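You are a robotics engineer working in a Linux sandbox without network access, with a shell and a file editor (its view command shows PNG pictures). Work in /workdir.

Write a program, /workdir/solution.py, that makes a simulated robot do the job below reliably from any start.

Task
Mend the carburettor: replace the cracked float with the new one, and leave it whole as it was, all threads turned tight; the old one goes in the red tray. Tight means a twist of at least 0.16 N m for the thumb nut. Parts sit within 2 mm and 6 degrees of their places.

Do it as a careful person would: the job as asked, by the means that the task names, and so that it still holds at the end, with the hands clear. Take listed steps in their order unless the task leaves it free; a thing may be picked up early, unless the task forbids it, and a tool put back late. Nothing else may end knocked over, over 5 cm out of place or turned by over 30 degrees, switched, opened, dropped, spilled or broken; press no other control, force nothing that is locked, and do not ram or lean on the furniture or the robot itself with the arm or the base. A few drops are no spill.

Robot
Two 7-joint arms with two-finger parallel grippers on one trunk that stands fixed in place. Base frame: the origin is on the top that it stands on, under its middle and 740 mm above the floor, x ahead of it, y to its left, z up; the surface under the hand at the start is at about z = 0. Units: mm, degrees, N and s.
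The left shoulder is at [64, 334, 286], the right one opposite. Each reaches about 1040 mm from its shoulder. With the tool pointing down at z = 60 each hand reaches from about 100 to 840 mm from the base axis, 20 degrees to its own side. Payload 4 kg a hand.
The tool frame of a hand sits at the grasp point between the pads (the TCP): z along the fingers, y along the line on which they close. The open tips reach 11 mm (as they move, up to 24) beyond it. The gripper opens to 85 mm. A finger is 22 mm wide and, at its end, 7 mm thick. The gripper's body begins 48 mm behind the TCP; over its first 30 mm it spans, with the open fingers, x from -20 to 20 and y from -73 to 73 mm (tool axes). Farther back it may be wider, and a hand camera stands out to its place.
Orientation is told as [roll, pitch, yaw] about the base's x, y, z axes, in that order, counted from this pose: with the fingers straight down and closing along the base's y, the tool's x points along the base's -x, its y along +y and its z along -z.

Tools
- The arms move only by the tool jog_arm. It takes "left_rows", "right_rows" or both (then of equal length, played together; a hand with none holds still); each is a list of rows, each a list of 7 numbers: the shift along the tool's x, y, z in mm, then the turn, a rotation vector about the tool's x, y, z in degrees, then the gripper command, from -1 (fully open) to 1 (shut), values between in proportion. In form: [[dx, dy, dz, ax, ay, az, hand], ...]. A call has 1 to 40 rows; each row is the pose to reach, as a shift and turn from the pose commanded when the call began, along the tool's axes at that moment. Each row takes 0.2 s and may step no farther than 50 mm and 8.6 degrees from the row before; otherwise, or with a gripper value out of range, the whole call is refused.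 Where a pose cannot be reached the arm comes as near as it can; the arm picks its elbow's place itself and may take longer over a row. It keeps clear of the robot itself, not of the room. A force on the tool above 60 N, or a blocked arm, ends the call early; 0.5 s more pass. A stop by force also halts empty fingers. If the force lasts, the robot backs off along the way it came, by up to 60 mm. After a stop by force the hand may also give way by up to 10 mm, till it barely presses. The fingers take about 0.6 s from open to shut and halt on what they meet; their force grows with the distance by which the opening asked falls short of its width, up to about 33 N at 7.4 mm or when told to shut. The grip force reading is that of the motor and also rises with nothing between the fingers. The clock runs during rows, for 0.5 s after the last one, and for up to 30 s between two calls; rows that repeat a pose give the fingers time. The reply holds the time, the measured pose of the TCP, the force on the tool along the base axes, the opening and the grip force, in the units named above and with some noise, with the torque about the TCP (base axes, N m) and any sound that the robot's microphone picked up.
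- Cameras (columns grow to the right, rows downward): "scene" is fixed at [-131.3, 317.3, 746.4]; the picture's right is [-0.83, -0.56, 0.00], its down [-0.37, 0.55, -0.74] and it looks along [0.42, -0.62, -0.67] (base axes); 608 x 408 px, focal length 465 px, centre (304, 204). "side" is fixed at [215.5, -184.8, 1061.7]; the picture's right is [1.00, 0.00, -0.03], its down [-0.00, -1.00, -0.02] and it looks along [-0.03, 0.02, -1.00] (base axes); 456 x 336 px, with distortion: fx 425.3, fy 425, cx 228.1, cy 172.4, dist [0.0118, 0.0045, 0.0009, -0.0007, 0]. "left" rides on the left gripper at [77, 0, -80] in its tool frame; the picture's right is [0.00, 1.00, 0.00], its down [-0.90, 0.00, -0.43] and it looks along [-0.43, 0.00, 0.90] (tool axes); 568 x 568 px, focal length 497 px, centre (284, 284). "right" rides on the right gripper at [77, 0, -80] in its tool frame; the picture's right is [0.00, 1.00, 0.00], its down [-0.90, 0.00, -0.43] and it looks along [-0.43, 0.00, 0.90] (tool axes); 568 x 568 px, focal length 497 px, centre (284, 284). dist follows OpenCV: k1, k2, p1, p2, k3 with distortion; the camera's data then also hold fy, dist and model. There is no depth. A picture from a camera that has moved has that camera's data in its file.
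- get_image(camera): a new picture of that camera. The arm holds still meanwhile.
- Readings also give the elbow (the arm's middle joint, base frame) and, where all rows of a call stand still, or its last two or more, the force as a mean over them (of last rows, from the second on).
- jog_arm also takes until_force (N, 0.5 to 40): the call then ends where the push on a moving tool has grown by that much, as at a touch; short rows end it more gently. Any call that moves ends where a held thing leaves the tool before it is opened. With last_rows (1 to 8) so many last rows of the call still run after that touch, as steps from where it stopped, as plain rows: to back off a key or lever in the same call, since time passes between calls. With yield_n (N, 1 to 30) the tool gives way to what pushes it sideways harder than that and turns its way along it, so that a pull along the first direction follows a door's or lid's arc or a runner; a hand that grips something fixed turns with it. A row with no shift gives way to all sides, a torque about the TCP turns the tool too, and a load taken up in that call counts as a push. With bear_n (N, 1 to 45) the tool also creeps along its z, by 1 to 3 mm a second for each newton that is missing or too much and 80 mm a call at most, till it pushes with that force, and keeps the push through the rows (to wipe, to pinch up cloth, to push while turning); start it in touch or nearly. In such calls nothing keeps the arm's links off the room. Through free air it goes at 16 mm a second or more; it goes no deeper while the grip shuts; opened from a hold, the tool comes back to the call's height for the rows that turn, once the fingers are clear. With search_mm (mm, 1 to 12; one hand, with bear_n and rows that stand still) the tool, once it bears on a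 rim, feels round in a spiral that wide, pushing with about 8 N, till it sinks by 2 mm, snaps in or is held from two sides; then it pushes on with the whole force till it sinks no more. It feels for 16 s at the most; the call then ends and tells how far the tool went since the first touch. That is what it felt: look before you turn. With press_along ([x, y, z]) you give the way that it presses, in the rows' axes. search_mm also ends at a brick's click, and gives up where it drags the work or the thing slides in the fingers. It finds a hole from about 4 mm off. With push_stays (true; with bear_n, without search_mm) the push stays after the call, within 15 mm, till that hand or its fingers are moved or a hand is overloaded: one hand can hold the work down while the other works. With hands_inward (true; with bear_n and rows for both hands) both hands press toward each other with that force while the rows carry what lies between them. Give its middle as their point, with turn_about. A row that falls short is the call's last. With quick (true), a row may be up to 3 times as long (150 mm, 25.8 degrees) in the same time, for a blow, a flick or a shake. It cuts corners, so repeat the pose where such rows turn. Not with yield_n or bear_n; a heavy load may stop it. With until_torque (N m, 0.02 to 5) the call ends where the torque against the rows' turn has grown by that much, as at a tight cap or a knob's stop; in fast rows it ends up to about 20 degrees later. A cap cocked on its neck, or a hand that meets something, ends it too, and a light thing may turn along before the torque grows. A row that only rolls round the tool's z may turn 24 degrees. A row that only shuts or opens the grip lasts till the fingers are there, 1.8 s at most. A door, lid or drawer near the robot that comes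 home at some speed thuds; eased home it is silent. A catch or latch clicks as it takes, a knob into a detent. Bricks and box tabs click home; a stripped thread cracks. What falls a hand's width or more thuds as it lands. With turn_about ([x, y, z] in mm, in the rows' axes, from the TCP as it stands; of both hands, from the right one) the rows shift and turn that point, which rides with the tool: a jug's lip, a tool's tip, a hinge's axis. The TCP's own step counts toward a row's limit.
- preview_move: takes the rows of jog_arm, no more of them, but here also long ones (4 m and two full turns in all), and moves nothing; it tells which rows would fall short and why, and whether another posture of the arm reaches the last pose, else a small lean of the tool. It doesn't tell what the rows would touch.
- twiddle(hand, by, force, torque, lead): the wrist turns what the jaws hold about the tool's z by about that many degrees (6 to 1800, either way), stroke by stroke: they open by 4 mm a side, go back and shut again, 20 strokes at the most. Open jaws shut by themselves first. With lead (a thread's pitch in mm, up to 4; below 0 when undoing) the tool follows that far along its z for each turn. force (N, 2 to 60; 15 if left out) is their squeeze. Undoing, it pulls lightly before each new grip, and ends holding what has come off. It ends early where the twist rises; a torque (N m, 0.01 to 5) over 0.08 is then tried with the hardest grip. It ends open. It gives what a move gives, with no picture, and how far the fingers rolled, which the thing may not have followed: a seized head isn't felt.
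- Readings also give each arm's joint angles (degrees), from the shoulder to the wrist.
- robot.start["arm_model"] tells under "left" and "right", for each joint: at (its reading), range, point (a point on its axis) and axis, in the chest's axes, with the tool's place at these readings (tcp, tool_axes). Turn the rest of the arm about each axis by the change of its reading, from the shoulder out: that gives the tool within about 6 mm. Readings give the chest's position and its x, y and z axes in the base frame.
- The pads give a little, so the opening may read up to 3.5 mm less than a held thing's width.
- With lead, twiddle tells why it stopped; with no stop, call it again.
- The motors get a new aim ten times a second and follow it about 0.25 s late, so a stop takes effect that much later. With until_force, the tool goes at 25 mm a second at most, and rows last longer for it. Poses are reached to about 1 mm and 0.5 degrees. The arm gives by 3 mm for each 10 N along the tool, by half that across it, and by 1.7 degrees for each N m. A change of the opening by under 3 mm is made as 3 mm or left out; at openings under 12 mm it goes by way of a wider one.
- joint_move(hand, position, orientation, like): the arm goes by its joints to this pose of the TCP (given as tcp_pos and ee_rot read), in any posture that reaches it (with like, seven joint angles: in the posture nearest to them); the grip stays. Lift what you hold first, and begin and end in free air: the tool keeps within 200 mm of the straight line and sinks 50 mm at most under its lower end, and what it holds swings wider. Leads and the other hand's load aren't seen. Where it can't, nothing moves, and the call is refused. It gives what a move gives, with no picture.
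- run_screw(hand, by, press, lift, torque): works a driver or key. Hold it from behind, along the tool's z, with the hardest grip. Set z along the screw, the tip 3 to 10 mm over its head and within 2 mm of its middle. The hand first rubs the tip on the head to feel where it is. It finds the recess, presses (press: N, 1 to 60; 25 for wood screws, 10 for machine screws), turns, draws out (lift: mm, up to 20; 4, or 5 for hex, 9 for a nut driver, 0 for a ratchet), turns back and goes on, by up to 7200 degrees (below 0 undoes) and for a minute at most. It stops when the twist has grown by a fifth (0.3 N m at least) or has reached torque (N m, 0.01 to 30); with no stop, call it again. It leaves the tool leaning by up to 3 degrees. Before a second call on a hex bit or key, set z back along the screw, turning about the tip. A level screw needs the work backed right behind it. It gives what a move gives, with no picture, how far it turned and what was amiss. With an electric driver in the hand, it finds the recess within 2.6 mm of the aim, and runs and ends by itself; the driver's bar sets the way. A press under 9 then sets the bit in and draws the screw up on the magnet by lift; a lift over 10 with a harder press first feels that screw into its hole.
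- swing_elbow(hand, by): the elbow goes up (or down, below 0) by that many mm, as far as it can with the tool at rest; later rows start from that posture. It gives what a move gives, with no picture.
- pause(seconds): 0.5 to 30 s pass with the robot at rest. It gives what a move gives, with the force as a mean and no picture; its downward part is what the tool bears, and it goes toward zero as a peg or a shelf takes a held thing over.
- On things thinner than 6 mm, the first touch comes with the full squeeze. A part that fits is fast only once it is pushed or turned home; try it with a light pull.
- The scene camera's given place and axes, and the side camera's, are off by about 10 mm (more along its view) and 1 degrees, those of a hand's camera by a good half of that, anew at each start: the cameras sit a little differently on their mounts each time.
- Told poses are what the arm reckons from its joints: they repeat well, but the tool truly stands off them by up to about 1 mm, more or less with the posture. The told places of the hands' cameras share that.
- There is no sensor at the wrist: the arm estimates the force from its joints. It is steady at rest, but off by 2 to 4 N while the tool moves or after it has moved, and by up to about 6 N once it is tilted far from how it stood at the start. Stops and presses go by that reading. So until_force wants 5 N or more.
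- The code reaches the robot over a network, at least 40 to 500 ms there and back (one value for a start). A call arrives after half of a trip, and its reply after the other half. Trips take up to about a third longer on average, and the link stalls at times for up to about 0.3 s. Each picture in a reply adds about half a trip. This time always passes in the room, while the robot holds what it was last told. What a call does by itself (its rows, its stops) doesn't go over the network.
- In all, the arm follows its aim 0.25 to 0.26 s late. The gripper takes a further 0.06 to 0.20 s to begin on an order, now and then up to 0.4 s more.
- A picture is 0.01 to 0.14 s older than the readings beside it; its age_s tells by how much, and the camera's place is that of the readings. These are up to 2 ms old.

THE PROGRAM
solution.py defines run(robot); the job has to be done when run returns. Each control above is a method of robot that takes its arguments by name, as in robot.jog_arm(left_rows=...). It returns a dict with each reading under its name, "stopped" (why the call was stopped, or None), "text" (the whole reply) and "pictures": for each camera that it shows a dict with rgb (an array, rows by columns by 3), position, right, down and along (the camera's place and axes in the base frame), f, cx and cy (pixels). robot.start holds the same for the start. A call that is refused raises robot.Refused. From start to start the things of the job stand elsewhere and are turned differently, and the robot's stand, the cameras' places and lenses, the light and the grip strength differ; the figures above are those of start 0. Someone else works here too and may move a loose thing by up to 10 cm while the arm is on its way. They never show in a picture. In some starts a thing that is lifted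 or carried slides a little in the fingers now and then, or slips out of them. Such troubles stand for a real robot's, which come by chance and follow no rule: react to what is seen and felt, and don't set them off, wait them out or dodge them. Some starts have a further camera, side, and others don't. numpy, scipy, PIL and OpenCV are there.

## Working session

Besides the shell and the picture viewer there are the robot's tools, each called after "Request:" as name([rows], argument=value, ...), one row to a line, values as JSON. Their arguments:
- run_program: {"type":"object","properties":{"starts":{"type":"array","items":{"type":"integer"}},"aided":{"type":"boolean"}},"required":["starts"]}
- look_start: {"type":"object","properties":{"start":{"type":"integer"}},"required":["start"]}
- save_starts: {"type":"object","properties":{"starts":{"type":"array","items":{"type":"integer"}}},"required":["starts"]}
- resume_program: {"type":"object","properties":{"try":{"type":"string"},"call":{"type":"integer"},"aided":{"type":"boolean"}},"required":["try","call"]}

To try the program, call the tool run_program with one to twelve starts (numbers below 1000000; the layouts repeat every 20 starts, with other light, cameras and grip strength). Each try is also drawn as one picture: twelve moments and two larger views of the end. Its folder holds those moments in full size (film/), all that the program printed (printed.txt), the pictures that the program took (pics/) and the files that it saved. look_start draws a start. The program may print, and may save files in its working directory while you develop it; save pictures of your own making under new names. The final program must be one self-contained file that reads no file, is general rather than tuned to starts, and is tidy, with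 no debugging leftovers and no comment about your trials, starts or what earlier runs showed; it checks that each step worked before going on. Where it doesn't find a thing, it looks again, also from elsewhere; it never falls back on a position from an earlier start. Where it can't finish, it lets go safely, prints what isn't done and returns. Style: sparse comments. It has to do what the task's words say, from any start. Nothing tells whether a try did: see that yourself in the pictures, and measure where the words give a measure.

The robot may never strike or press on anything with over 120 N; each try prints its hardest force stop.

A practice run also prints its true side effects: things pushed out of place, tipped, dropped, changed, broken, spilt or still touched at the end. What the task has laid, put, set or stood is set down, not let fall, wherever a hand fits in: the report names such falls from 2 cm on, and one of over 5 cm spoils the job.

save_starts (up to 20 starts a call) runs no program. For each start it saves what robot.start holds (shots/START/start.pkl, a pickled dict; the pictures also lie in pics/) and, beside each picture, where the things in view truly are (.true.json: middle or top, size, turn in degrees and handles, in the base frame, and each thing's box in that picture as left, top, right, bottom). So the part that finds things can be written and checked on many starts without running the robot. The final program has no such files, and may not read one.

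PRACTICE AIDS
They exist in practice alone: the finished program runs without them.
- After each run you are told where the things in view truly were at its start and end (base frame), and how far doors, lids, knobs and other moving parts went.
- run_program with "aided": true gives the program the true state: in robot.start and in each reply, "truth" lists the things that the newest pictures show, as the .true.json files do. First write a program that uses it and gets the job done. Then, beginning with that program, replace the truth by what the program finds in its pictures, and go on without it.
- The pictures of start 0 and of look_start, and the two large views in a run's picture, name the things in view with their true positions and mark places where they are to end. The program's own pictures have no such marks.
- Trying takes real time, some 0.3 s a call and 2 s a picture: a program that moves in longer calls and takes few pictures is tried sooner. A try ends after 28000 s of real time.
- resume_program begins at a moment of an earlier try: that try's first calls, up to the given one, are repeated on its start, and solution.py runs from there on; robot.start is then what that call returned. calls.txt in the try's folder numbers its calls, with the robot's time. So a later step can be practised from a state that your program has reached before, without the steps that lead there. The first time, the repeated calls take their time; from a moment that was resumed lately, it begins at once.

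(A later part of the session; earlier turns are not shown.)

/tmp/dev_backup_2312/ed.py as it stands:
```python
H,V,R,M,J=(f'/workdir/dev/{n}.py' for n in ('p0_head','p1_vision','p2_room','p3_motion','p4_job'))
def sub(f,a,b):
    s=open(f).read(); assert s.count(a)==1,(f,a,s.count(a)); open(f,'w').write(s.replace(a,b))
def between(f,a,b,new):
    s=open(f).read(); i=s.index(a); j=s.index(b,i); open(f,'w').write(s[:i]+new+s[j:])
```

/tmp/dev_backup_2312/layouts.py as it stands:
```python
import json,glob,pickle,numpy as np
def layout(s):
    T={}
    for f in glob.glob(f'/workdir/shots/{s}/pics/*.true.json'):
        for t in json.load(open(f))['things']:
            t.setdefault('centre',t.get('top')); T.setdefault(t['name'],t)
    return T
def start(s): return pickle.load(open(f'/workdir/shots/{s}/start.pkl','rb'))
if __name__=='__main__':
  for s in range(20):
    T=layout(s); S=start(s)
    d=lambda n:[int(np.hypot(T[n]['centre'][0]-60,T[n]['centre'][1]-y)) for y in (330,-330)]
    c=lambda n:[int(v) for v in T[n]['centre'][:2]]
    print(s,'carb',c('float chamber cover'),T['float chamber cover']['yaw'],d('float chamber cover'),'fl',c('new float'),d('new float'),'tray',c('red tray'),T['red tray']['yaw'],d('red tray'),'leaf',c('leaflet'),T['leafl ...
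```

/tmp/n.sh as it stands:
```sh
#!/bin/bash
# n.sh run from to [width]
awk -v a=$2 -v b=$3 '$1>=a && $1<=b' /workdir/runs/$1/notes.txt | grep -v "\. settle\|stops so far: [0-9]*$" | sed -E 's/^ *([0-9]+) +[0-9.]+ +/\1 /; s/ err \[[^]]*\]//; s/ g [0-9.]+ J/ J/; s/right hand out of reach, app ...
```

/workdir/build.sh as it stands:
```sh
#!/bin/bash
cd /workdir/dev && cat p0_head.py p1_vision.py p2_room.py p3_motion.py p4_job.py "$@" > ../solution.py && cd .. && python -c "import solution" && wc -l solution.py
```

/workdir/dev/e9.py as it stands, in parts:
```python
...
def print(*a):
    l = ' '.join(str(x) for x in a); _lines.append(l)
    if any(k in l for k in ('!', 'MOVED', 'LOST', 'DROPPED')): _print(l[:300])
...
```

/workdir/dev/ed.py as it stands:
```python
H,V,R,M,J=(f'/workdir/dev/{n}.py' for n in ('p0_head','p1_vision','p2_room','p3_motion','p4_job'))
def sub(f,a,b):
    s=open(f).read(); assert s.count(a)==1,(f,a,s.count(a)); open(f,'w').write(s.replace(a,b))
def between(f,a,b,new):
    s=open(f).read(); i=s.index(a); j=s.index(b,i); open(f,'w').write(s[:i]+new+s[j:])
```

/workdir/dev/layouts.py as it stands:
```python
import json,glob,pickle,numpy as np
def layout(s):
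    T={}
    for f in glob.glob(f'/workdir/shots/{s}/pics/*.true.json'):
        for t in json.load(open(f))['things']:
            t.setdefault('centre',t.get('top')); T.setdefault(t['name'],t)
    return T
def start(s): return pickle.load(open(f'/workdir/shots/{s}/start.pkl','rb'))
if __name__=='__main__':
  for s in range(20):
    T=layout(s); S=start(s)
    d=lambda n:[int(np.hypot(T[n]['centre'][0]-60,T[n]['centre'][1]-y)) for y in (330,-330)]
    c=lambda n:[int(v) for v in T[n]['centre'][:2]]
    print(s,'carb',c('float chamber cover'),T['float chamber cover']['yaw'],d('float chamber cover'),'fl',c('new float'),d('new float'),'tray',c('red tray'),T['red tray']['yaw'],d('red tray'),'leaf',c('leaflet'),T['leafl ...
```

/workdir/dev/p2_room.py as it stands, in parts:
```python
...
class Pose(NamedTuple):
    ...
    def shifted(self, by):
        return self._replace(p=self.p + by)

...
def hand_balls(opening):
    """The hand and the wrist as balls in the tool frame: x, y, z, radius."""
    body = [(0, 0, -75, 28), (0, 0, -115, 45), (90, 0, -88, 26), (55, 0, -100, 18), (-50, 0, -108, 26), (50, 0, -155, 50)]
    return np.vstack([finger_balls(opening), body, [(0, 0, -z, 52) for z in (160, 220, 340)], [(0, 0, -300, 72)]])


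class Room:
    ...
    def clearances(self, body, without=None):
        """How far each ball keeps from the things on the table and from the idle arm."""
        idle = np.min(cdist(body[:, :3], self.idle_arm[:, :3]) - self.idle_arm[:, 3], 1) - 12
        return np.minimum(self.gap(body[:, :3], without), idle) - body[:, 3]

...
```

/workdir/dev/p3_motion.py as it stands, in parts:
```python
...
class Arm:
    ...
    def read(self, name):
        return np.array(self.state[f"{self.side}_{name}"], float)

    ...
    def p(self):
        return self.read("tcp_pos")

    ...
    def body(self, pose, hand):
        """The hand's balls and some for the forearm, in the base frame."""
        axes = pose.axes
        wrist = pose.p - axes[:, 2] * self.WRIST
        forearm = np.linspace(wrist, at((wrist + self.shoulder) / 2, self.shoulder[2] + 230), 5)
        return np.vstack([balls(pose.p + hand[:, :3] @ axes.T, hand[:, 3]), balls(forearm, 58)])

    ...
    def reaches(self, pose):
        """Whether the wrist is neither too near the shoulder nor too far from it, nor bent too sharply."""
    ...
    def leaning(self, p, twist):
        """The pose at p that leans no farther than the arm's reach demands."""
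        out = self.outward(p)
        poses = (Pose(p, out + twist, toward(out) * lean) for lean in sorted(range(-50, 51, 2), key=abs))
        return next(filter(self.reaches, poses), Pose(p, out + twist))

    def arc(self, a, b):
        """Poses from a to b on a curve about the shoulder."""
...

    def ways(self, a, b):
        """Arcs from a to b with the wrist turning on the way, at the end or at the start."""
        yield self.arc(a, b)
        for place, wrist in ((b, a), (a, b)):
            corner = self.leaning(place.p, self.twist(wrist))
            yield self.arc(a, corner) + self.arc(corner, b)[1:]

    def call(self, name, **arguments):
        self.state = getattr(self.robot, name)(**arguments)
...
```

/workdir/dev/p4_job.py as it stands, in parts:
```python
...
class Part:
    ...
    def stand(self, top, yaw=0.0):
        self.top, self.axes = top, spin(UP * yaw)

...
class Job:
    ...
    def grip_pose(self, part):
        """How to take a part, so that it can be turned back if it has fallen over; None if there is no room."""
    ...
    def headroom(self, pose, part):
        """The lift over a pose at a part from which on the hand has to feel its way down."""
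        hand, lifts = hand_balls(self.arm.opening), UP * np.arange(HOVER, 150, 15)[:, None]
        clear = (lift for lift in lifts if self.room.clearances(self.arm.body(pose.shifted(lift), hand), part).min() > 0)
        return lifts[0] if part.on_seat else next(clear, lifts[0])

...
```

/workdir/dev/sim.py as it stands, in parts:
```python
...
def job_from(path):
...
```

```bash
cd /workdir && /tmp/n.sh 033_start78 24 110 230 | cut -c1-230; cat runs/033_start78/printed.txt | tail -3
```

```text
24 . travel P[106.7 -91.4 125.3] h13 l10 p-10 -> True at [106.1 -91.3 124.5] tw -66 w 58.3 F [-1.3 -1. -2. ] J [40 17 -34 133 2 38 -62]
26 . recognise [68.5 -99.8 0. ] F[60. -97.2 18. ] t0 s0.97
26 < find new float -> None top [60. -97.2 18. ] tilt 0 line None 
28 . straighten [110. -57.7 -110. ] -> None at [216.7 -149.9 369.6] tw -66 w 58.3 F [-3.4 -0.3 -2.2] J [36 -10 -10 104 -2 86 -62]
30 . straighten [110. 0.9 -110. ] -> None at [326.6 -148.9 370.3] tw -66 w 58.3 F [-1.9 1.6 -3.5] J [30 2 -4 93 0 85 -66]
30 . travel P[72.3 -100.5 72.7] h165 l45 p45 -> False at [326.6 -148.9 370.3] tw -66 w 58.3 F [-1.9 1.6 -3.5] J [30 2 -4 93 0 85 -66]
30 > find new float
31 . travel P[99.1 -97.5 125.3] h0 l10 p-10 -> True at [99.1 -97.9 124.5] tw -80 w 58.3 F [-1.1 0.1 0. ] J [48 14 -23 136 -7 35 -65]
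33 . recognise [60. -97.2 0. ] F[60. -97.1 18. ] t0 s0.98
33 < find new float -> None top [60. -97.1 18. ] tilt 0 line None 
35 . straighten [110. -51. -110.] -> None at [208.8 -149.7 369.8] tw -80 w 58.3 F [-1.6 0. -3.5] J [42 -11 -6 104 -1 86 -78]
37 . straighten [110. 0.7 -110. ] -> None at [319.1 -149.1 370.1] tw -80 w 58.3 F [-1.1 -0.3 -3.7] J [24 1 -11 94 0 85 -80]
37 . travel P[70. -94.5 73.7] h195 l35 p35 -> False at [319.1 -149.1 370.1] tw -80 w 58.3 F [-1.1 -0.3 -3.7] J [24 1 -11 94 0 85 -80]
37 > find new float
38 . travel P[99. -97.5 125.3] h0 l10 p-10 -> True at [98.4 -96. 124.8] tw -80 w 58.3 F [-2.9 0.6 -1.1] J [41 15 -32 136 -3 34 -70]
40 . recognise [60. -97.1 0. ] F[60.1 -97.3 18. ] t0 s0.96
40 < find new float -> None top [60.1 -97.3 18. ] tilt 0 line None 
40 > dislodge new float True
43 . straighten [110. -53. -110.] -> None at [208.9 -150.1 370. ] tw -80 w 0.0 F [-2.5 1.6 -3.5] J [42 -11 -6 104 -1 87 -78]
45 . straighten [110. 1.1 -110. ] -> None at [318.5 -148.8 370.3] tw -80 w 0.0 F [-2.2 -1. -1.4] J [23 1 -12 94 0 85 -80]
45 . travel P[72.1 -97.3 110.9] h0 l30 p-30 -> False at [318.5 -148.8 370.3] tw -80 w 0.0 F [-2.2 -1. -1.4] J [23 1 -12 94 0 85 -80]
46 > find new float
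48 . travel P[129.2 -115.4 113.7] h165 l45 p45 -> True at [128.9 -115.9 113.1] tw 93 w 58.1 F [-3.6 0.3 -0.5] J [31 34 3 130 -37 58 168]
50 . recognise [60.1 -97.3 0. ] F[61.1 -98.2 18. ] t0 s1.00
50 < find new float -> None top [61.1 -98.2 18. ] tilt 0 line None 
50 < dislodge new float True -> None 
52 . straighten [110. -33.2 -110. ] -> None at [239. -149.1 370.2] tw 93 w 58.1 F [-1.1 -0.7 -2.7] J [35 -8 -8 102 -1 86 95]
54 . straighten [110. 0.1 -110. ] -> None at [349.7 -149.4 369.5] tw 93 w 58.1 F [-0.8 1.5 -2.3] J [18 4 -15 91 1 85 92]
54 . travel P[71.5 -92.3 73.4] h30 l42 p-42 -> False at [349.7 -149.4 369.5] tw 93 w 58.1 F [-0.8 1.5 -2.3] J [18 4 -15 91 1 85 92]
54 > find new float
55 . travel P[121.5 -81.9 119.3] h195 l40 p40 -> True at [119.9 -83. 119.4] tw 119 w 58.1 F [-4.1 -0.6 -2.2] J [34 37 -22 116 -13 61 149]
57 . recognise [61.1 -98.2 0. ] F[60.9 -97.2 18. ] t0 s1.00
57 < find new float -> None top [60.9 -97.2 18. ] tilt 0 line None 
59 . straighten [110. -66.1 -110. ] -> None at [230.6 -148.7 370.8] tw 100 w 58.1 F [-1.8 1.6 -2.7] J [34 -9 -10 102 -1 86 103]
61 . straighten [110. -0.3 -110. ] -> None at [340.5 -149. 370.8] tw 100 w 58.1 F [0.2 0.1 -4.1] J [16 3 -18 92 1 85 99]
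61 . travel P[69.9 -97.2 73.7] h-0 l30 p-30 -> False at [340.5 -149. 370.8] tw 100 w 58.1 F [0.2 0.1 -4.1] J [16 3 -18 92 1 85 99]
61 > find new float
62 . travel P[121.3 -80.8 119.3] h195 l40 p40 -> True at [121.2 -81.7 119. ] tw 119 w 58.1 F [-2.9 -0.9 -0.4] J [33 38 -23 116 -13 61 148]
64 . recognise [60.9 -97.2 0. ] F[60.9 -97.2 18. ] t0 s1.00
64 < find new float -> None top [60.9 -97.2 18. ] tilt 0 line None 
64 > dislodge new float False
67 . straighten [110. -67.8 -110. ] -> None at [231.3 -148.2 370.6] tw 100 w 0.0 F [-1.1 0.7 -2.3] J [34 -9 -10 102 -2 86 103]
69 . straighten [110. -0.8 -110. ] -> None at [341.8 -149.6 370. ] tw 100 w 0.0 F [-1.1 0.5 -3.1] J [16 4 -18 91 1 85 99]
69 . travel P[57.3 -71.8 89.4] h170 l50 p50 -> False at [341.8 -149.6 370. ] tw 100 w 0.0 F [-1.1 0.5 -3.1] J [16 4 -18 91 1 85 99]
70 > find new float
71 . travel P[121.4 -80.9 119.3] h195 l40 p40 -> True at [121.5 -79.4 118.6] tw 119 w 58.3 F [-4.5 -1. -1.7] J [33 38 -23 115 -13 61 148]
73 . recognise [60.9 -97.2 0. ] F[60.5 -97.2 18. ] t0 s1.00
73 < find new float -> None top [60.5 -97.2 18. ] tilt 0 line None 
73 < dislodge new float False -> None 
75 . straighten [110. -69.8 -110. ] -> None at [230.9 -149. 369.9] tw 100 w 58.3 F [-1.7 -0.2 -2.7] J [34 -9 -10 103 -2 86 103]
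77 . straighten [110. -0. -110.] -> None at [341. -149.1 370.3] tw 100 w 58.3 F [-3. 1.2 -1.5] J [17 4 -16 91 1 85 99]
77 . travel P[70.5 -94.6 73.7] h195 l35 p35 -> False at [341. -149.1 370.3] tw 100 w 58.3 F [-3. 1.2 -1.5] J [17 4 -16 91 1 85 99]
77 > find new float
78 . travel P[129.6 -115.5 113.7] h165 l45 p45 -> True at [129.9 -115.9 112.6] tw 93 w 58.3 F [-4.4 0.9 -1.4] J [23 35 -8 130 -32 55 162]
80 . recognise [60.5 -97.2 0. ] F[60.9 -98.1 18. ] t0 s1.00
80 < find new float -> None top [60.9 -98.1 18. ] tilt 0 line None 
82 . straighten [110. -33.1 -110. ] -> None at [238.6 -149.7 370.4] tw 93 w 58.3 F [-3.6 -0.2 -3.5] J [38 -8 -6 102 -1 86 94]
84 . straighten [110. 0.7 -110. ] -> None at [348.6 -149. 370. ] tw 93 w 58.3 F [-1.4 -0.8 -1.6] J [19 4 -14 90 1 85 92]
84 . travel P[71.3 -92.1 73.4] h30 l42 p-42 -> False at [348.6 -149. 370. ] tw 93 w 58.3 F [-1.4 -0.8 -1.6] J [19 4 -14 90 1 85 92]
84 > find new float
85 . travel P[129.9 -116.4 113.7] h165 l45 p45 -> True at [130.1 -116.1 113.1] tw 93 w 58.3 F [-4.7 0.1 -1.6] J [23 35 -8 130 -33 55 163]
87 . recognise [60.9 -98.1 0. ] F[61. -98. 18.] t0 s0.99
87 < find new float -> None top [61. -98. 18.] tilt 0 line None 
87 > dislodge new float True
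90 . straighten [110. -33.1 -110. ] -> None at [239. -150.3 370.5] tw 93 w 0.0 F [-2.2 1. -1.7] J [36 -8 -7 102 -1 86 95]
92 . straighten [110. 1.3 -110. ] -> None at [348.9 -149.1 369.9] tw 93 w 0.0 F [-0.8 0.9 -2.9] J [17 4 -16 90 1 85 92]
92 . travel P[74.4 -84.7 106.8] h225 l52 p52 -> False at [348.9 -149.1 369.9] tw 93 w 0.0 F [-0.8 0.9 -2.9] J [17 4 -16 90 1 85 92]
93 > find new float
94 . travel P[130.1 -116.4 113.7] h165 l45 p45 -> True at [129.9 -116. 113.9] tw 93 w 58.9 F [-3.4 0. -1. ] J [23 34 -7 130 -33 55 163]
96 . recognise [61. -98. 0.] F[61.1 -98. 18. ] t0 s1.00
96 < find new float -> None top [61.1 -98. 18. ] tilt 0 line None 
96 < dislodge new float True -> None 
98 . straighten [110. -33.1 -110. ] -> None at [240. -149. 370.6] tw 93 w 58.9 F [-1.2 -1.5 -1.4] J [38 -8 -5 102 -1 86 94]
100 . straighten [110. -0. -110.] -> None at [350.3 -149.1 370. ] tw 93 w 58.9 F [-2.9 -0.1 -4.1] J [18 4 -15 90 1 85 92]
100 . travel P[73.4 -101.3 72.7] h165 l45 p45 -> False at [350.3 -149.1 370. ] tw 93 w 58.9 F [-2.9 -0.1 -4.1] J [18 4 -15 90 1 85 92]
100 > find new float
101 . travel P[130.1 -116.4 113.7] h165 l45 p45 -> True at [129.9 -116.7 113.1] tw 93 w 58.9 F [-3.6 -1.9 -1. ] J [24 34 -7 130 -33 55 163]
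103 . recognise [61.1 -98. 0. ] F[61.1 -97.9 18. ] t0 s0.99
103 < find new float -> None top [61.1 -97.9 18. ] tilt 0 line None 
103 x take new float Trouble('the fingers do not get round the new float')
103 x bring new float f Trouble('the fingers do not get round the new float')
103 > withdraw 
104 < withdraw -> None 
73 1175.2 < dislodge new float False -> None
Stopped: the fingers do not get round the new float. Not done: bring
calls 104 t 1249.8 cpu 15
```

View /workdir/runs/033_start78/film.png

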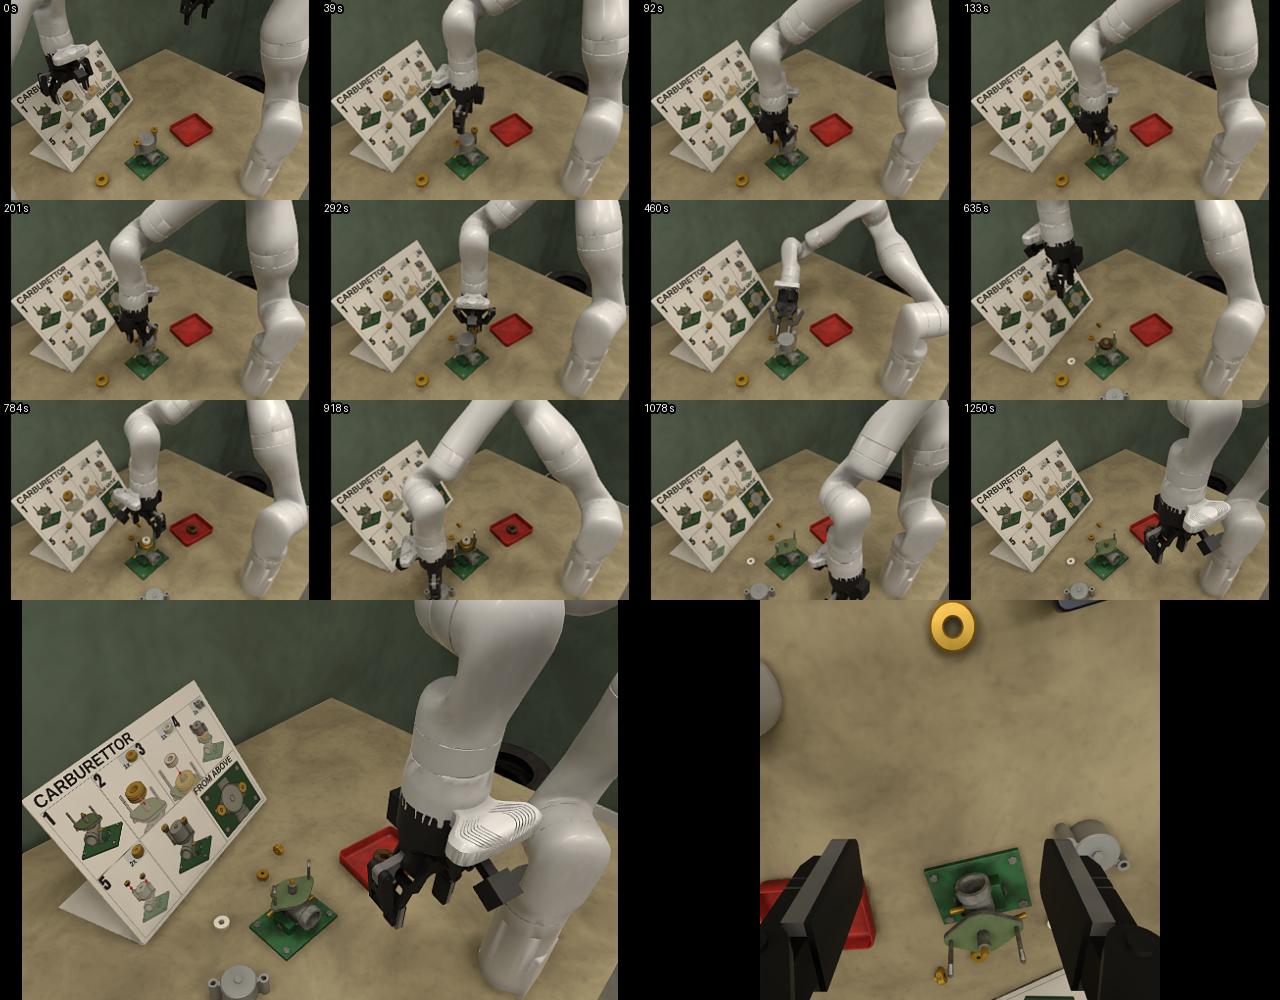

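```bash
cd /workdir && cat > /tmp/r1.py <<'E'
exec(open('/workdir/dev/sim.py').read())
J=job_from('runs/033_start78'); arm=J.arm; arm.opening=58.0
arm.state={**arm.state,arm.side+'_width':58.0}
J.new.stand(np.array([60,-97.2,18.]))
arm.pose=arm.leaning(np.array([326.,-149,370]),-66)
g=J.grip_pose(J.new); print(g)
hand=hand_balls(58)
goal=g.shifted(J.headroom(g,J.new)); print(goal)
def cl(p): return J.room.clearances(arm.body(p,hand)).min()
for level in (370,380):
    ends=arm.pose.level(level),goal.level(level)
    print('ends',[cl(e) for e in ends], [arm.reaches(e) for e in ends])
    for across in arm.ways(*ends):
        print([ (np.round(p.p[:2]).tolist(),int(p.heading),int(np.linalg.norm(p.lean)),int(cl(p))) for p in across][-8:])
for z in range(30,400,30): print(z,int(cl(goal.level(z))),arm.reaches(goal.level(z)))
E
python /tmp/r1.py
```

```text
Pose(p=array([  72.3 , -100.49,   27.73]), heading=165.02460102017696, lean=array([-43.47,  11.63,   0.  ]))
Pose(p=array([  72.3 , -100.49,   72.73]), heading=165.02460102017696, lean=array([-43.47,  11.63,   0.  ]))
ends [np.float64(127.79999999999995), np.float64(40.816089402117754)] [np.True_, np.True_]
[([163.0, -86.0], 91, 0, 67), ([146.0, -86.0], 103, 0, 44), ([131.0, -87.0], 115, 0, 20), ([115.0, -89.0], 128, 0, -8), ([100.0, -92.0], 140, 0, -24), ([86.0, -96.0], 152, 0, -16), ([72.0, -100.0], 165, 0, -4), ([72.0, -100.0], 165, 45, 40)]
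[([72.0, -100.0], 92, 0, -8), ([72.0, -100.0], 104, 0, -20), ([72.0, -100.0], 117, 0, -33), ([72.0, -100.0], 129, 0, -36), ([72.0, -100.0], 141, 0, -27), ([72.0, -100.0], 153, 0, -12), ([72.0, -100.0], 165, 0, -4), ([72.0, -100.0], 165, 45, 40)]
[([240.0, -101.0], 129, 0, 114), ([210.0, -93.0], 135, 0, 77), ([181.0, -88.0], 141, 0, 43), ([152.0, -86.0], 147, 0, 13), ([124.0, -88.0], 153, 0, -6), ([97.0, -93.0], 159, 0, -8), ([72.0, -100.0], 165, 0, -4), ([72.0, -100.0], 165, 45, 40)]
ends [np.float64(127.79999999999995), np.float64(40.816089402117754)] [np.True_, np.True_]
[([163.0, -86.0], 91, 0, 67), ([146.0, -86.0], 103, 0, 44), ([131.0, -87.0], 115, 0, 20), ([115.0, -89.0], 128, 0, -8), ([100.0, -92.0], 140, 0, -24), ([86.0, -96.0], 152, 0, -16), ([72.0, -100.0], 165, 0, -4), ([72.0, -100.0], 165, 45, 40)]
[([72.0, -100.0], 92, 0, -8), ([72.0, -100.0], 104, 0, -20), ([72.0, -100.0], 117, 0, -33), ([72.0, -100.0], 129, 0, -36), ([72.0, -100.0], 141, 0, -27), ([72.0, -100.0], 153, 0, -12), ([72.0, -100.0], 165, 0, -4), ([72.0, -100.0], 165, 45, 40)]
[([240.0, -101.0], 129, 0, 114), ([210.0, -93.0], 135, 0, 77), ([181.0, -88.0], 141, 0, 43), ([152.0, -86.0], 147, 0, 13), ([124.0, -88.0], 153, 0, -6), ([97.0, -93.0], 159, 0, -8), ([72.0, -100.0], 165, 0, -4), ([72.0, -100.0], 165, 45, 40)]
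30 4 True
60 16 True
90 20 True
120 20 True
150 20 True
180 20 True
210 20 True
240 20 True
270 20 True
300 28 True
330 40 True
360 40 True
390 40 True
```

```bash
cd /workdir && python - <<'E'
exec(open('/workdir/dev/ed.py').read())
sub(M if 'def ways' in open(M).read() else R,'''        """Arcs from a to b with the wrist turning on the way, at the end or at the start."""''','''        """Arcs from a to b: the wrist turning on the way, at the end or at the start; or a leaning hand backing out and in."""''')
sub(M if 'def ways' in open(M).read() else R,'''            yield self.arc(a, corner) + self.arc(corner, b)[1:]
''','''            yield self.arc(a, corner) + self.arc(corner, b)[1:]
        yield [a, *self.arc(a.shifted(-3 * a.lean), b.shifted(-3 * b.lean)), b]
''')
E
python /tmp/r1.py | head -7 | cut -c1-300; python dev/prep.py 024_start78 546 "new float"
```

```text
Pose(p=array([  72.3 , -100.49,   27.73]), heading=165.02460102017696, lean=array([-43.47,  11.63,   0.  ]))
Pose(p=array([  72.3 , -100.49,   72.73]), heading=165.02460102017696, lean=array([-43.47,  11.63,   0.  ]))
ends [np.float64(127.79999999999995), np.float64(40.816089402117754)] [np.True_, np.True_]
[([163.0, -86.0], 91, 0, 67), ([146.0, -86.0], 103, 0, 44), ([131.0, -87.0], 115, 0, 20), ([115.0, -89.0], 128, 0, -8), ([100.0, -92.0], 140, 0, -24), ([86.0, -96.0], 152, 0, -16), ([72.0, -100.0], 165, 0, -4), ([72.0, -100.0], 165, 45, 40)]
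[([72.0, -100.0], 92, 0, -8), ([72.0, -100.0], 104, 0, -20), ([72.0, -100.0], 117, 0, -33), ([72.0, -100.0], 129, 0, -36), ([72.0, -100.0], 141, 0, -27), ([72.0, -100.0], 153, 0, -12), ([72.0, -100.0], 165, 0, -4), ([72.0, -100.0], 165, 45, 40)]
[([240.0, -101.0], 129, 0, 114), ([210.0, -93.0], 135, 0, 77), ([181.0, -88.0], 141, 0, 43), ([152.0, -86.0], 147, 0, 13), ([124.0, -88.0], 153, 0, -6), ([97.0, -93.0], 159, 0, -8), ([72.0, -100.0], 165, 0, -4), ([72.0, -100.0], 165, 45, 40)]
[([240.0, -133.0], 103, 0, 127), ([232.0, -133.0], 115, 0, 127), ([225.0, -133.0], 128, 0, 109), ([217.0, -134.0], 140, 0, 95), ([210.0, -134.0], 152, 0, 88), ([203.0, -135.0], 165, 0, 90), ([203.0, -135.0], 165, 45, 127), ([72.0, -100.0], 165, 45, 40)]
1552 solution.py
resume at 546 {'first nut': ([486.0, -180.0, 7.0], 0), 'second nut': ([512.0, -247.0, 12.0], 90), 'new float': ([369.0, -150.0, 128.0], 0), 'cover': ([335.0, -1.0, 20.0], 0), 'baffle ring': ([456.0, -59.0, 5.0], 0), 'cracked float': ([344.0, -371.0, 13.0], 0)}
546 1009.5 s jog_arm
```

Request:
resume_program(try="runs/024_start78", call=546, aided=true)

```text
start 78: the program ran to its end; ended at 1079 s after 37 calls; force stops 0; side effects: none; picture: runs/034_start78/film.png
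truly, at the start (base frame, mm): new float middle [416.0, 7.0, 9.0], turned -109.0 degrees; float chamber cover middle [370.0, -150.0, 104.0], turned -90.0 degrees; thumb nut middle [370.0, -112.0, 127.0], turned -90.0 degrees; thumb nut middle [370.0, -188.0, 127.0], turned -90.0 degrees; red tray top [346.0, -368.0, 4.0], turned -101.0 degrees; leaflet middle [674.0, -108.0, 133.0], turned -71.0 degrees; red tray middle [346.0, -368.0, 14.0], turned -101.0 degrees
truly, at the end (base frame, mm): 
15 1031.3 < find new float -> None top [ 59.7 -97.1 18. ] tilt 0 line None
The float is replaced and both nuts are tight.
calls 35 t 1078.7 cpu 3
```

```bash
cd /workdir && grep -h "measure \(new float\|baffle ring\)" runs/0*/notes.txt | grep "True" | grep -o "measure [a-z]* [a-z]* \|s[01]\.[0-9]* \|tilt [0-9]*$" | tr -d '\n' | sed 's/measure/\nmeasure/g' | awk 'NF==6{k=$2" "$3" "$6; n[k]++; s[k]+=substr($4,2)} END{for(k in n) if(n[k]>3) print k, n[k], s[k]/n[k]}' | sort
./build.sh; python - <<'E'
import ast,re,collections
src=open('/workdir/solution.py').read(); t=ast.parse(src)
words=collections.Counter(re.findall(r'[A-Za-z_][A-Za-z_0-9]*',src))
names=set()
for n in ast.walk(t):
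    if isinstance(n,(ast.FunctionDef,ast.ClassDef)): names.add(n.name)
    if isinstance(n,ast.Name) and isinstance(n.ctx,ast.Store): names.add(n.id)
    if isinstance(n,ast.Attribute) and isinstance(n.ctx,ast.Store): names.add(n.attr)
    if isinstance(n,ast.arg): names.add(n.arg)
    if isinstance(n,ast.alias): names.add(n.asname or n.name)
print('once',[n for n in names if words[n]<2])
L=src.split('\n'); print(len(L),[sum(len(l)>k for l in L) for k in (100,110,120,130,140)])
E
```

```text
baffle ring 0 489 0.930593
baffle ring 180 32 0.929687
new float 0 376 0.90609
new float 180 9 0.895556
1432 solution.py
once ['__post_init__', 'run']
1433 [143, 95, 35, 12, 1]
```

```bash
cd /workdir/dev && awk 'length>120{print FILENAME":"FNR": "$0}' p0_head.py p1_vision.py p2_room.py p3_motion.py p4_job.py; cat ed.py
```

```text
p1_vision.py:29:         self.inner = np.vstack([hoop(self.face, -self.height / 2, 24), 0.88 * self.shell[::2] - 0.06 * self.height * UP])
p1_vision.py:55:         points, ways = rim_points([(r, depth, WHOLE, x) for r, *depths, x in self.barrels for depth in depths], eye, 0.4)
p1_vision.py:57:             flank = at(toward(bearing(eye - [x, 0, 0]) + side) * radius + [x, 0, 0], 0) - UP * np.arange(first + 0.7, last, 1.2)[:, None]
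p1_vision.py:60:         hidden = [(np.hypot(rays[..., 0] - x, rays[..., 1]) < r - 0.15) & (-rays[..., 2] > first) & (-rays[..., 2] < last)
p1_vision.py:93:     rims_below=((27.8, 36, WHOLE, 0), (25, 36, WHOLE, 0), (25, 3, FAR, 0), (27.75, 1.9, FLANK, 0), *ears((7.55, 36), (3.5, 35.1))),
p1_vision.py:172:             "brass": (warm > -0.2) & (warm < 0.6) & (light > -1.8) & ((yellow > 0.33) | (yellow > 0.14) & (light > 0.42)),
p1_vision.py:247:         resting = [fit for lie in kind.lies if lie[0] % 180 == 0 or foot[2] < 50 for fit in self.guesses(kind, foot, *lie, 0)]
p1_vision.py:256:         return max((fit._replace(support=fit.support - 0.35 * (1 - self.filling(kind, fit))) for fit in fits), key=lambda fit: fit.support)
p1_vision.py:286:                 change = np.linalg.solve(effect.T * weight @ effect + 0.05 * np.eye(len(change)), effect.T * weight @ offset)
p1_vision.py:323:     (on_leaflet(itertools.product(np.linspace(-0.96, 0.96, 9), np.linspace(0.03, 0.97, 6))), {"white": 1, "table": -1.5, "green": 0.3}),
p1_vision.py:326:     (on_leaflet([(u, v) for u in (-1.07, 1.07) for v in np.linspace(0.1, 1, 6)] + [(u, 1.06) for u in np.linspace(-1, 1, 8)]), {"white": -0.7})]
p1_vision.py:328:     (on_leaflet([*itertools.product((-0.98, 0.98), np.linspace(0.02, 0.98, 14)), *((u, 0.015) for u in np.linspace(-0.98, 0.98, 22))]),
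p1_vision.py:330:     (np.vstack([on_leaflet(itertools.product((-1.035, 1.035), np.linspace(0.02, 0.98, 14))), np.linspace([7, -205, 0], [7, 205, 0], 22)]),
p1_vision.py:349:         found.append(Match(places[near & (scores[turn] >= best - 0.03 * abs(best))].mean(0), float(yaws[turn]), float(best)))
p2_room.py:58:     body = [(0, 0, -75, 28), (0, 0, -115, 45), (90, 0, -88, 26), (55, 0, -100, 18), (-50, 0, -108, 26), (50, 0, -155, 50)]
p2_room.py:97:         return np.minimum(gaps, np.max([abs(across) - width / 2 - 15, -behind, behind - LEAFLET_STAND, z - height, face], axis=0))
p2_room.py:125:         roomy = (TABLE[:, 0] > 170) & (cdist(TABLE, self.bases).min(1) > 230) & (np.linalg.norm(TABLE - shoulder, axis=1) < 850)
p3_motion.py:43:         joints = [at(self.shoulder, 30), self.shoulder, self.read("elbow"), *(self.p - self.axes[:, 2] * d for d in (self.WRIST, 60))]
p3_motion.py:66:         slope = np.arcsin(wrist[2] / reach) - np.arccos((reach ** 2 + self.FORE ** 2 - self.UPPER ** 2) / (2 * reach * self.FORE))
p3_motion.py:86:         """Arcs from a to b: the wrist turning on the way, at the end or at the start; or a leaning hand backing out and in."""
p4_job.py:7: NUDGES = [np.zeros(3)] * 2 + [toward(a) * r for r, count in ((1.1, 4), (2.2, 7)) for a in np.arange(count) * 360 / count]
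p4_job.py:77:         return self.seat is not None and self.upright and apart(self.top, self.seat.p) < 4 and self.top[2] > self.kind.seat - 4
p4_job.py:85:             return [(*(self.top + self.axes[:, 0] * x)[:2], r, height) for x, r in ((0, kind.radius), (STUD, 8), (-STUD, 8))]
p4_job.py:165:             rate = -0.02 * abs(twist) - 0.3 * abs(pitch) - 0.3 * max(-pitch, 0) - 18 * bool(pitch) + (worth(pose) if worth else 0)
p4_job.py:166:             if rate + 25 > best_rate and abs(twist) < 165 and arm.reaches(pose) and arm.reaches(pose.shifted(UP * HOVER)):
p4_job.py:168:                 rate += min(gaps.min(), 25) + 10 * np.minimum(gaps - 4, 0).sum() - 1000 * sum(map(pose.resembles, self.refused))
p4_job.py:190:         view = self.look_at(self.room.station(place, self.arm.shoulder), 430, lambda q: 0 if q.p[2] > LEAFLET[2] + 30 else -np.inf)
p4_job.py:207:         idle.move(idle.pose.level(max(idle.p[2], 350)), Pose(rest, idle.outward(rest) + np.clip(idle.twist(idle.pose), -140, 140)))
p4_job.py:238:             carb = sharpen(views, CARB_PATTERN, match(views, CARB_PATTERN, guess.place + lattice(110, 7), HALF_TURN)[0], 8, 12)
p4_job.py:253:         self.room.leaflet = sharpen(views, LEAFLET_EDGES, sharpen(views, LEAFLET_EDGES, self.room.leaflet, 70, 12), 15, 3)
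p4_job.py:355:         perches = [GASKET] + [other.top[2] for other in (self.old, self.new, self.cover) if other.top is not None and other.on_seat]
p4_job.py:357:         for place in itertools.chain(last, self.hunt(part_patterns(part.kind), last[0] if last else self.arm.p, known, perches)):
p4_job.py:381:         free = view.locate(kind, top, axes, lattice(10, 0.5, arm.axes[:, 0], arm.axes[:, 2]), [*FREE, [0, 0, 0, *arm.axes[:, 1]]])
p4_job.py:421:         clear = (lift for lift in lifts if self.room.clearances(self.arm.body(pose.shifted(lift), hand), part).min() > 0)
p4_job.py:556:                     arm.reaches(q) and arm.reaches(q.shifted(UP * HOVER)) and room.leeways(arm.body(q, hand)).min() > 18 for q in poses):
H,V,R,M,J=(f'/workdir/dev/{n}.py' for n in ('p0_head','p1_vision','p2_room','p3_motion','p4_job'))
def sub(f,a,b):
    s=open(f).read(); assert s.count(a)==1,(f,a,s.count(a)); open(f,'w').write(s.replace(a,b))
def between(f,a,b,new):
    s=open(f).read(); i=s.index(a); j=s.index(b,i); open(f,'w').write(s[:i]+new+s[j:])
```

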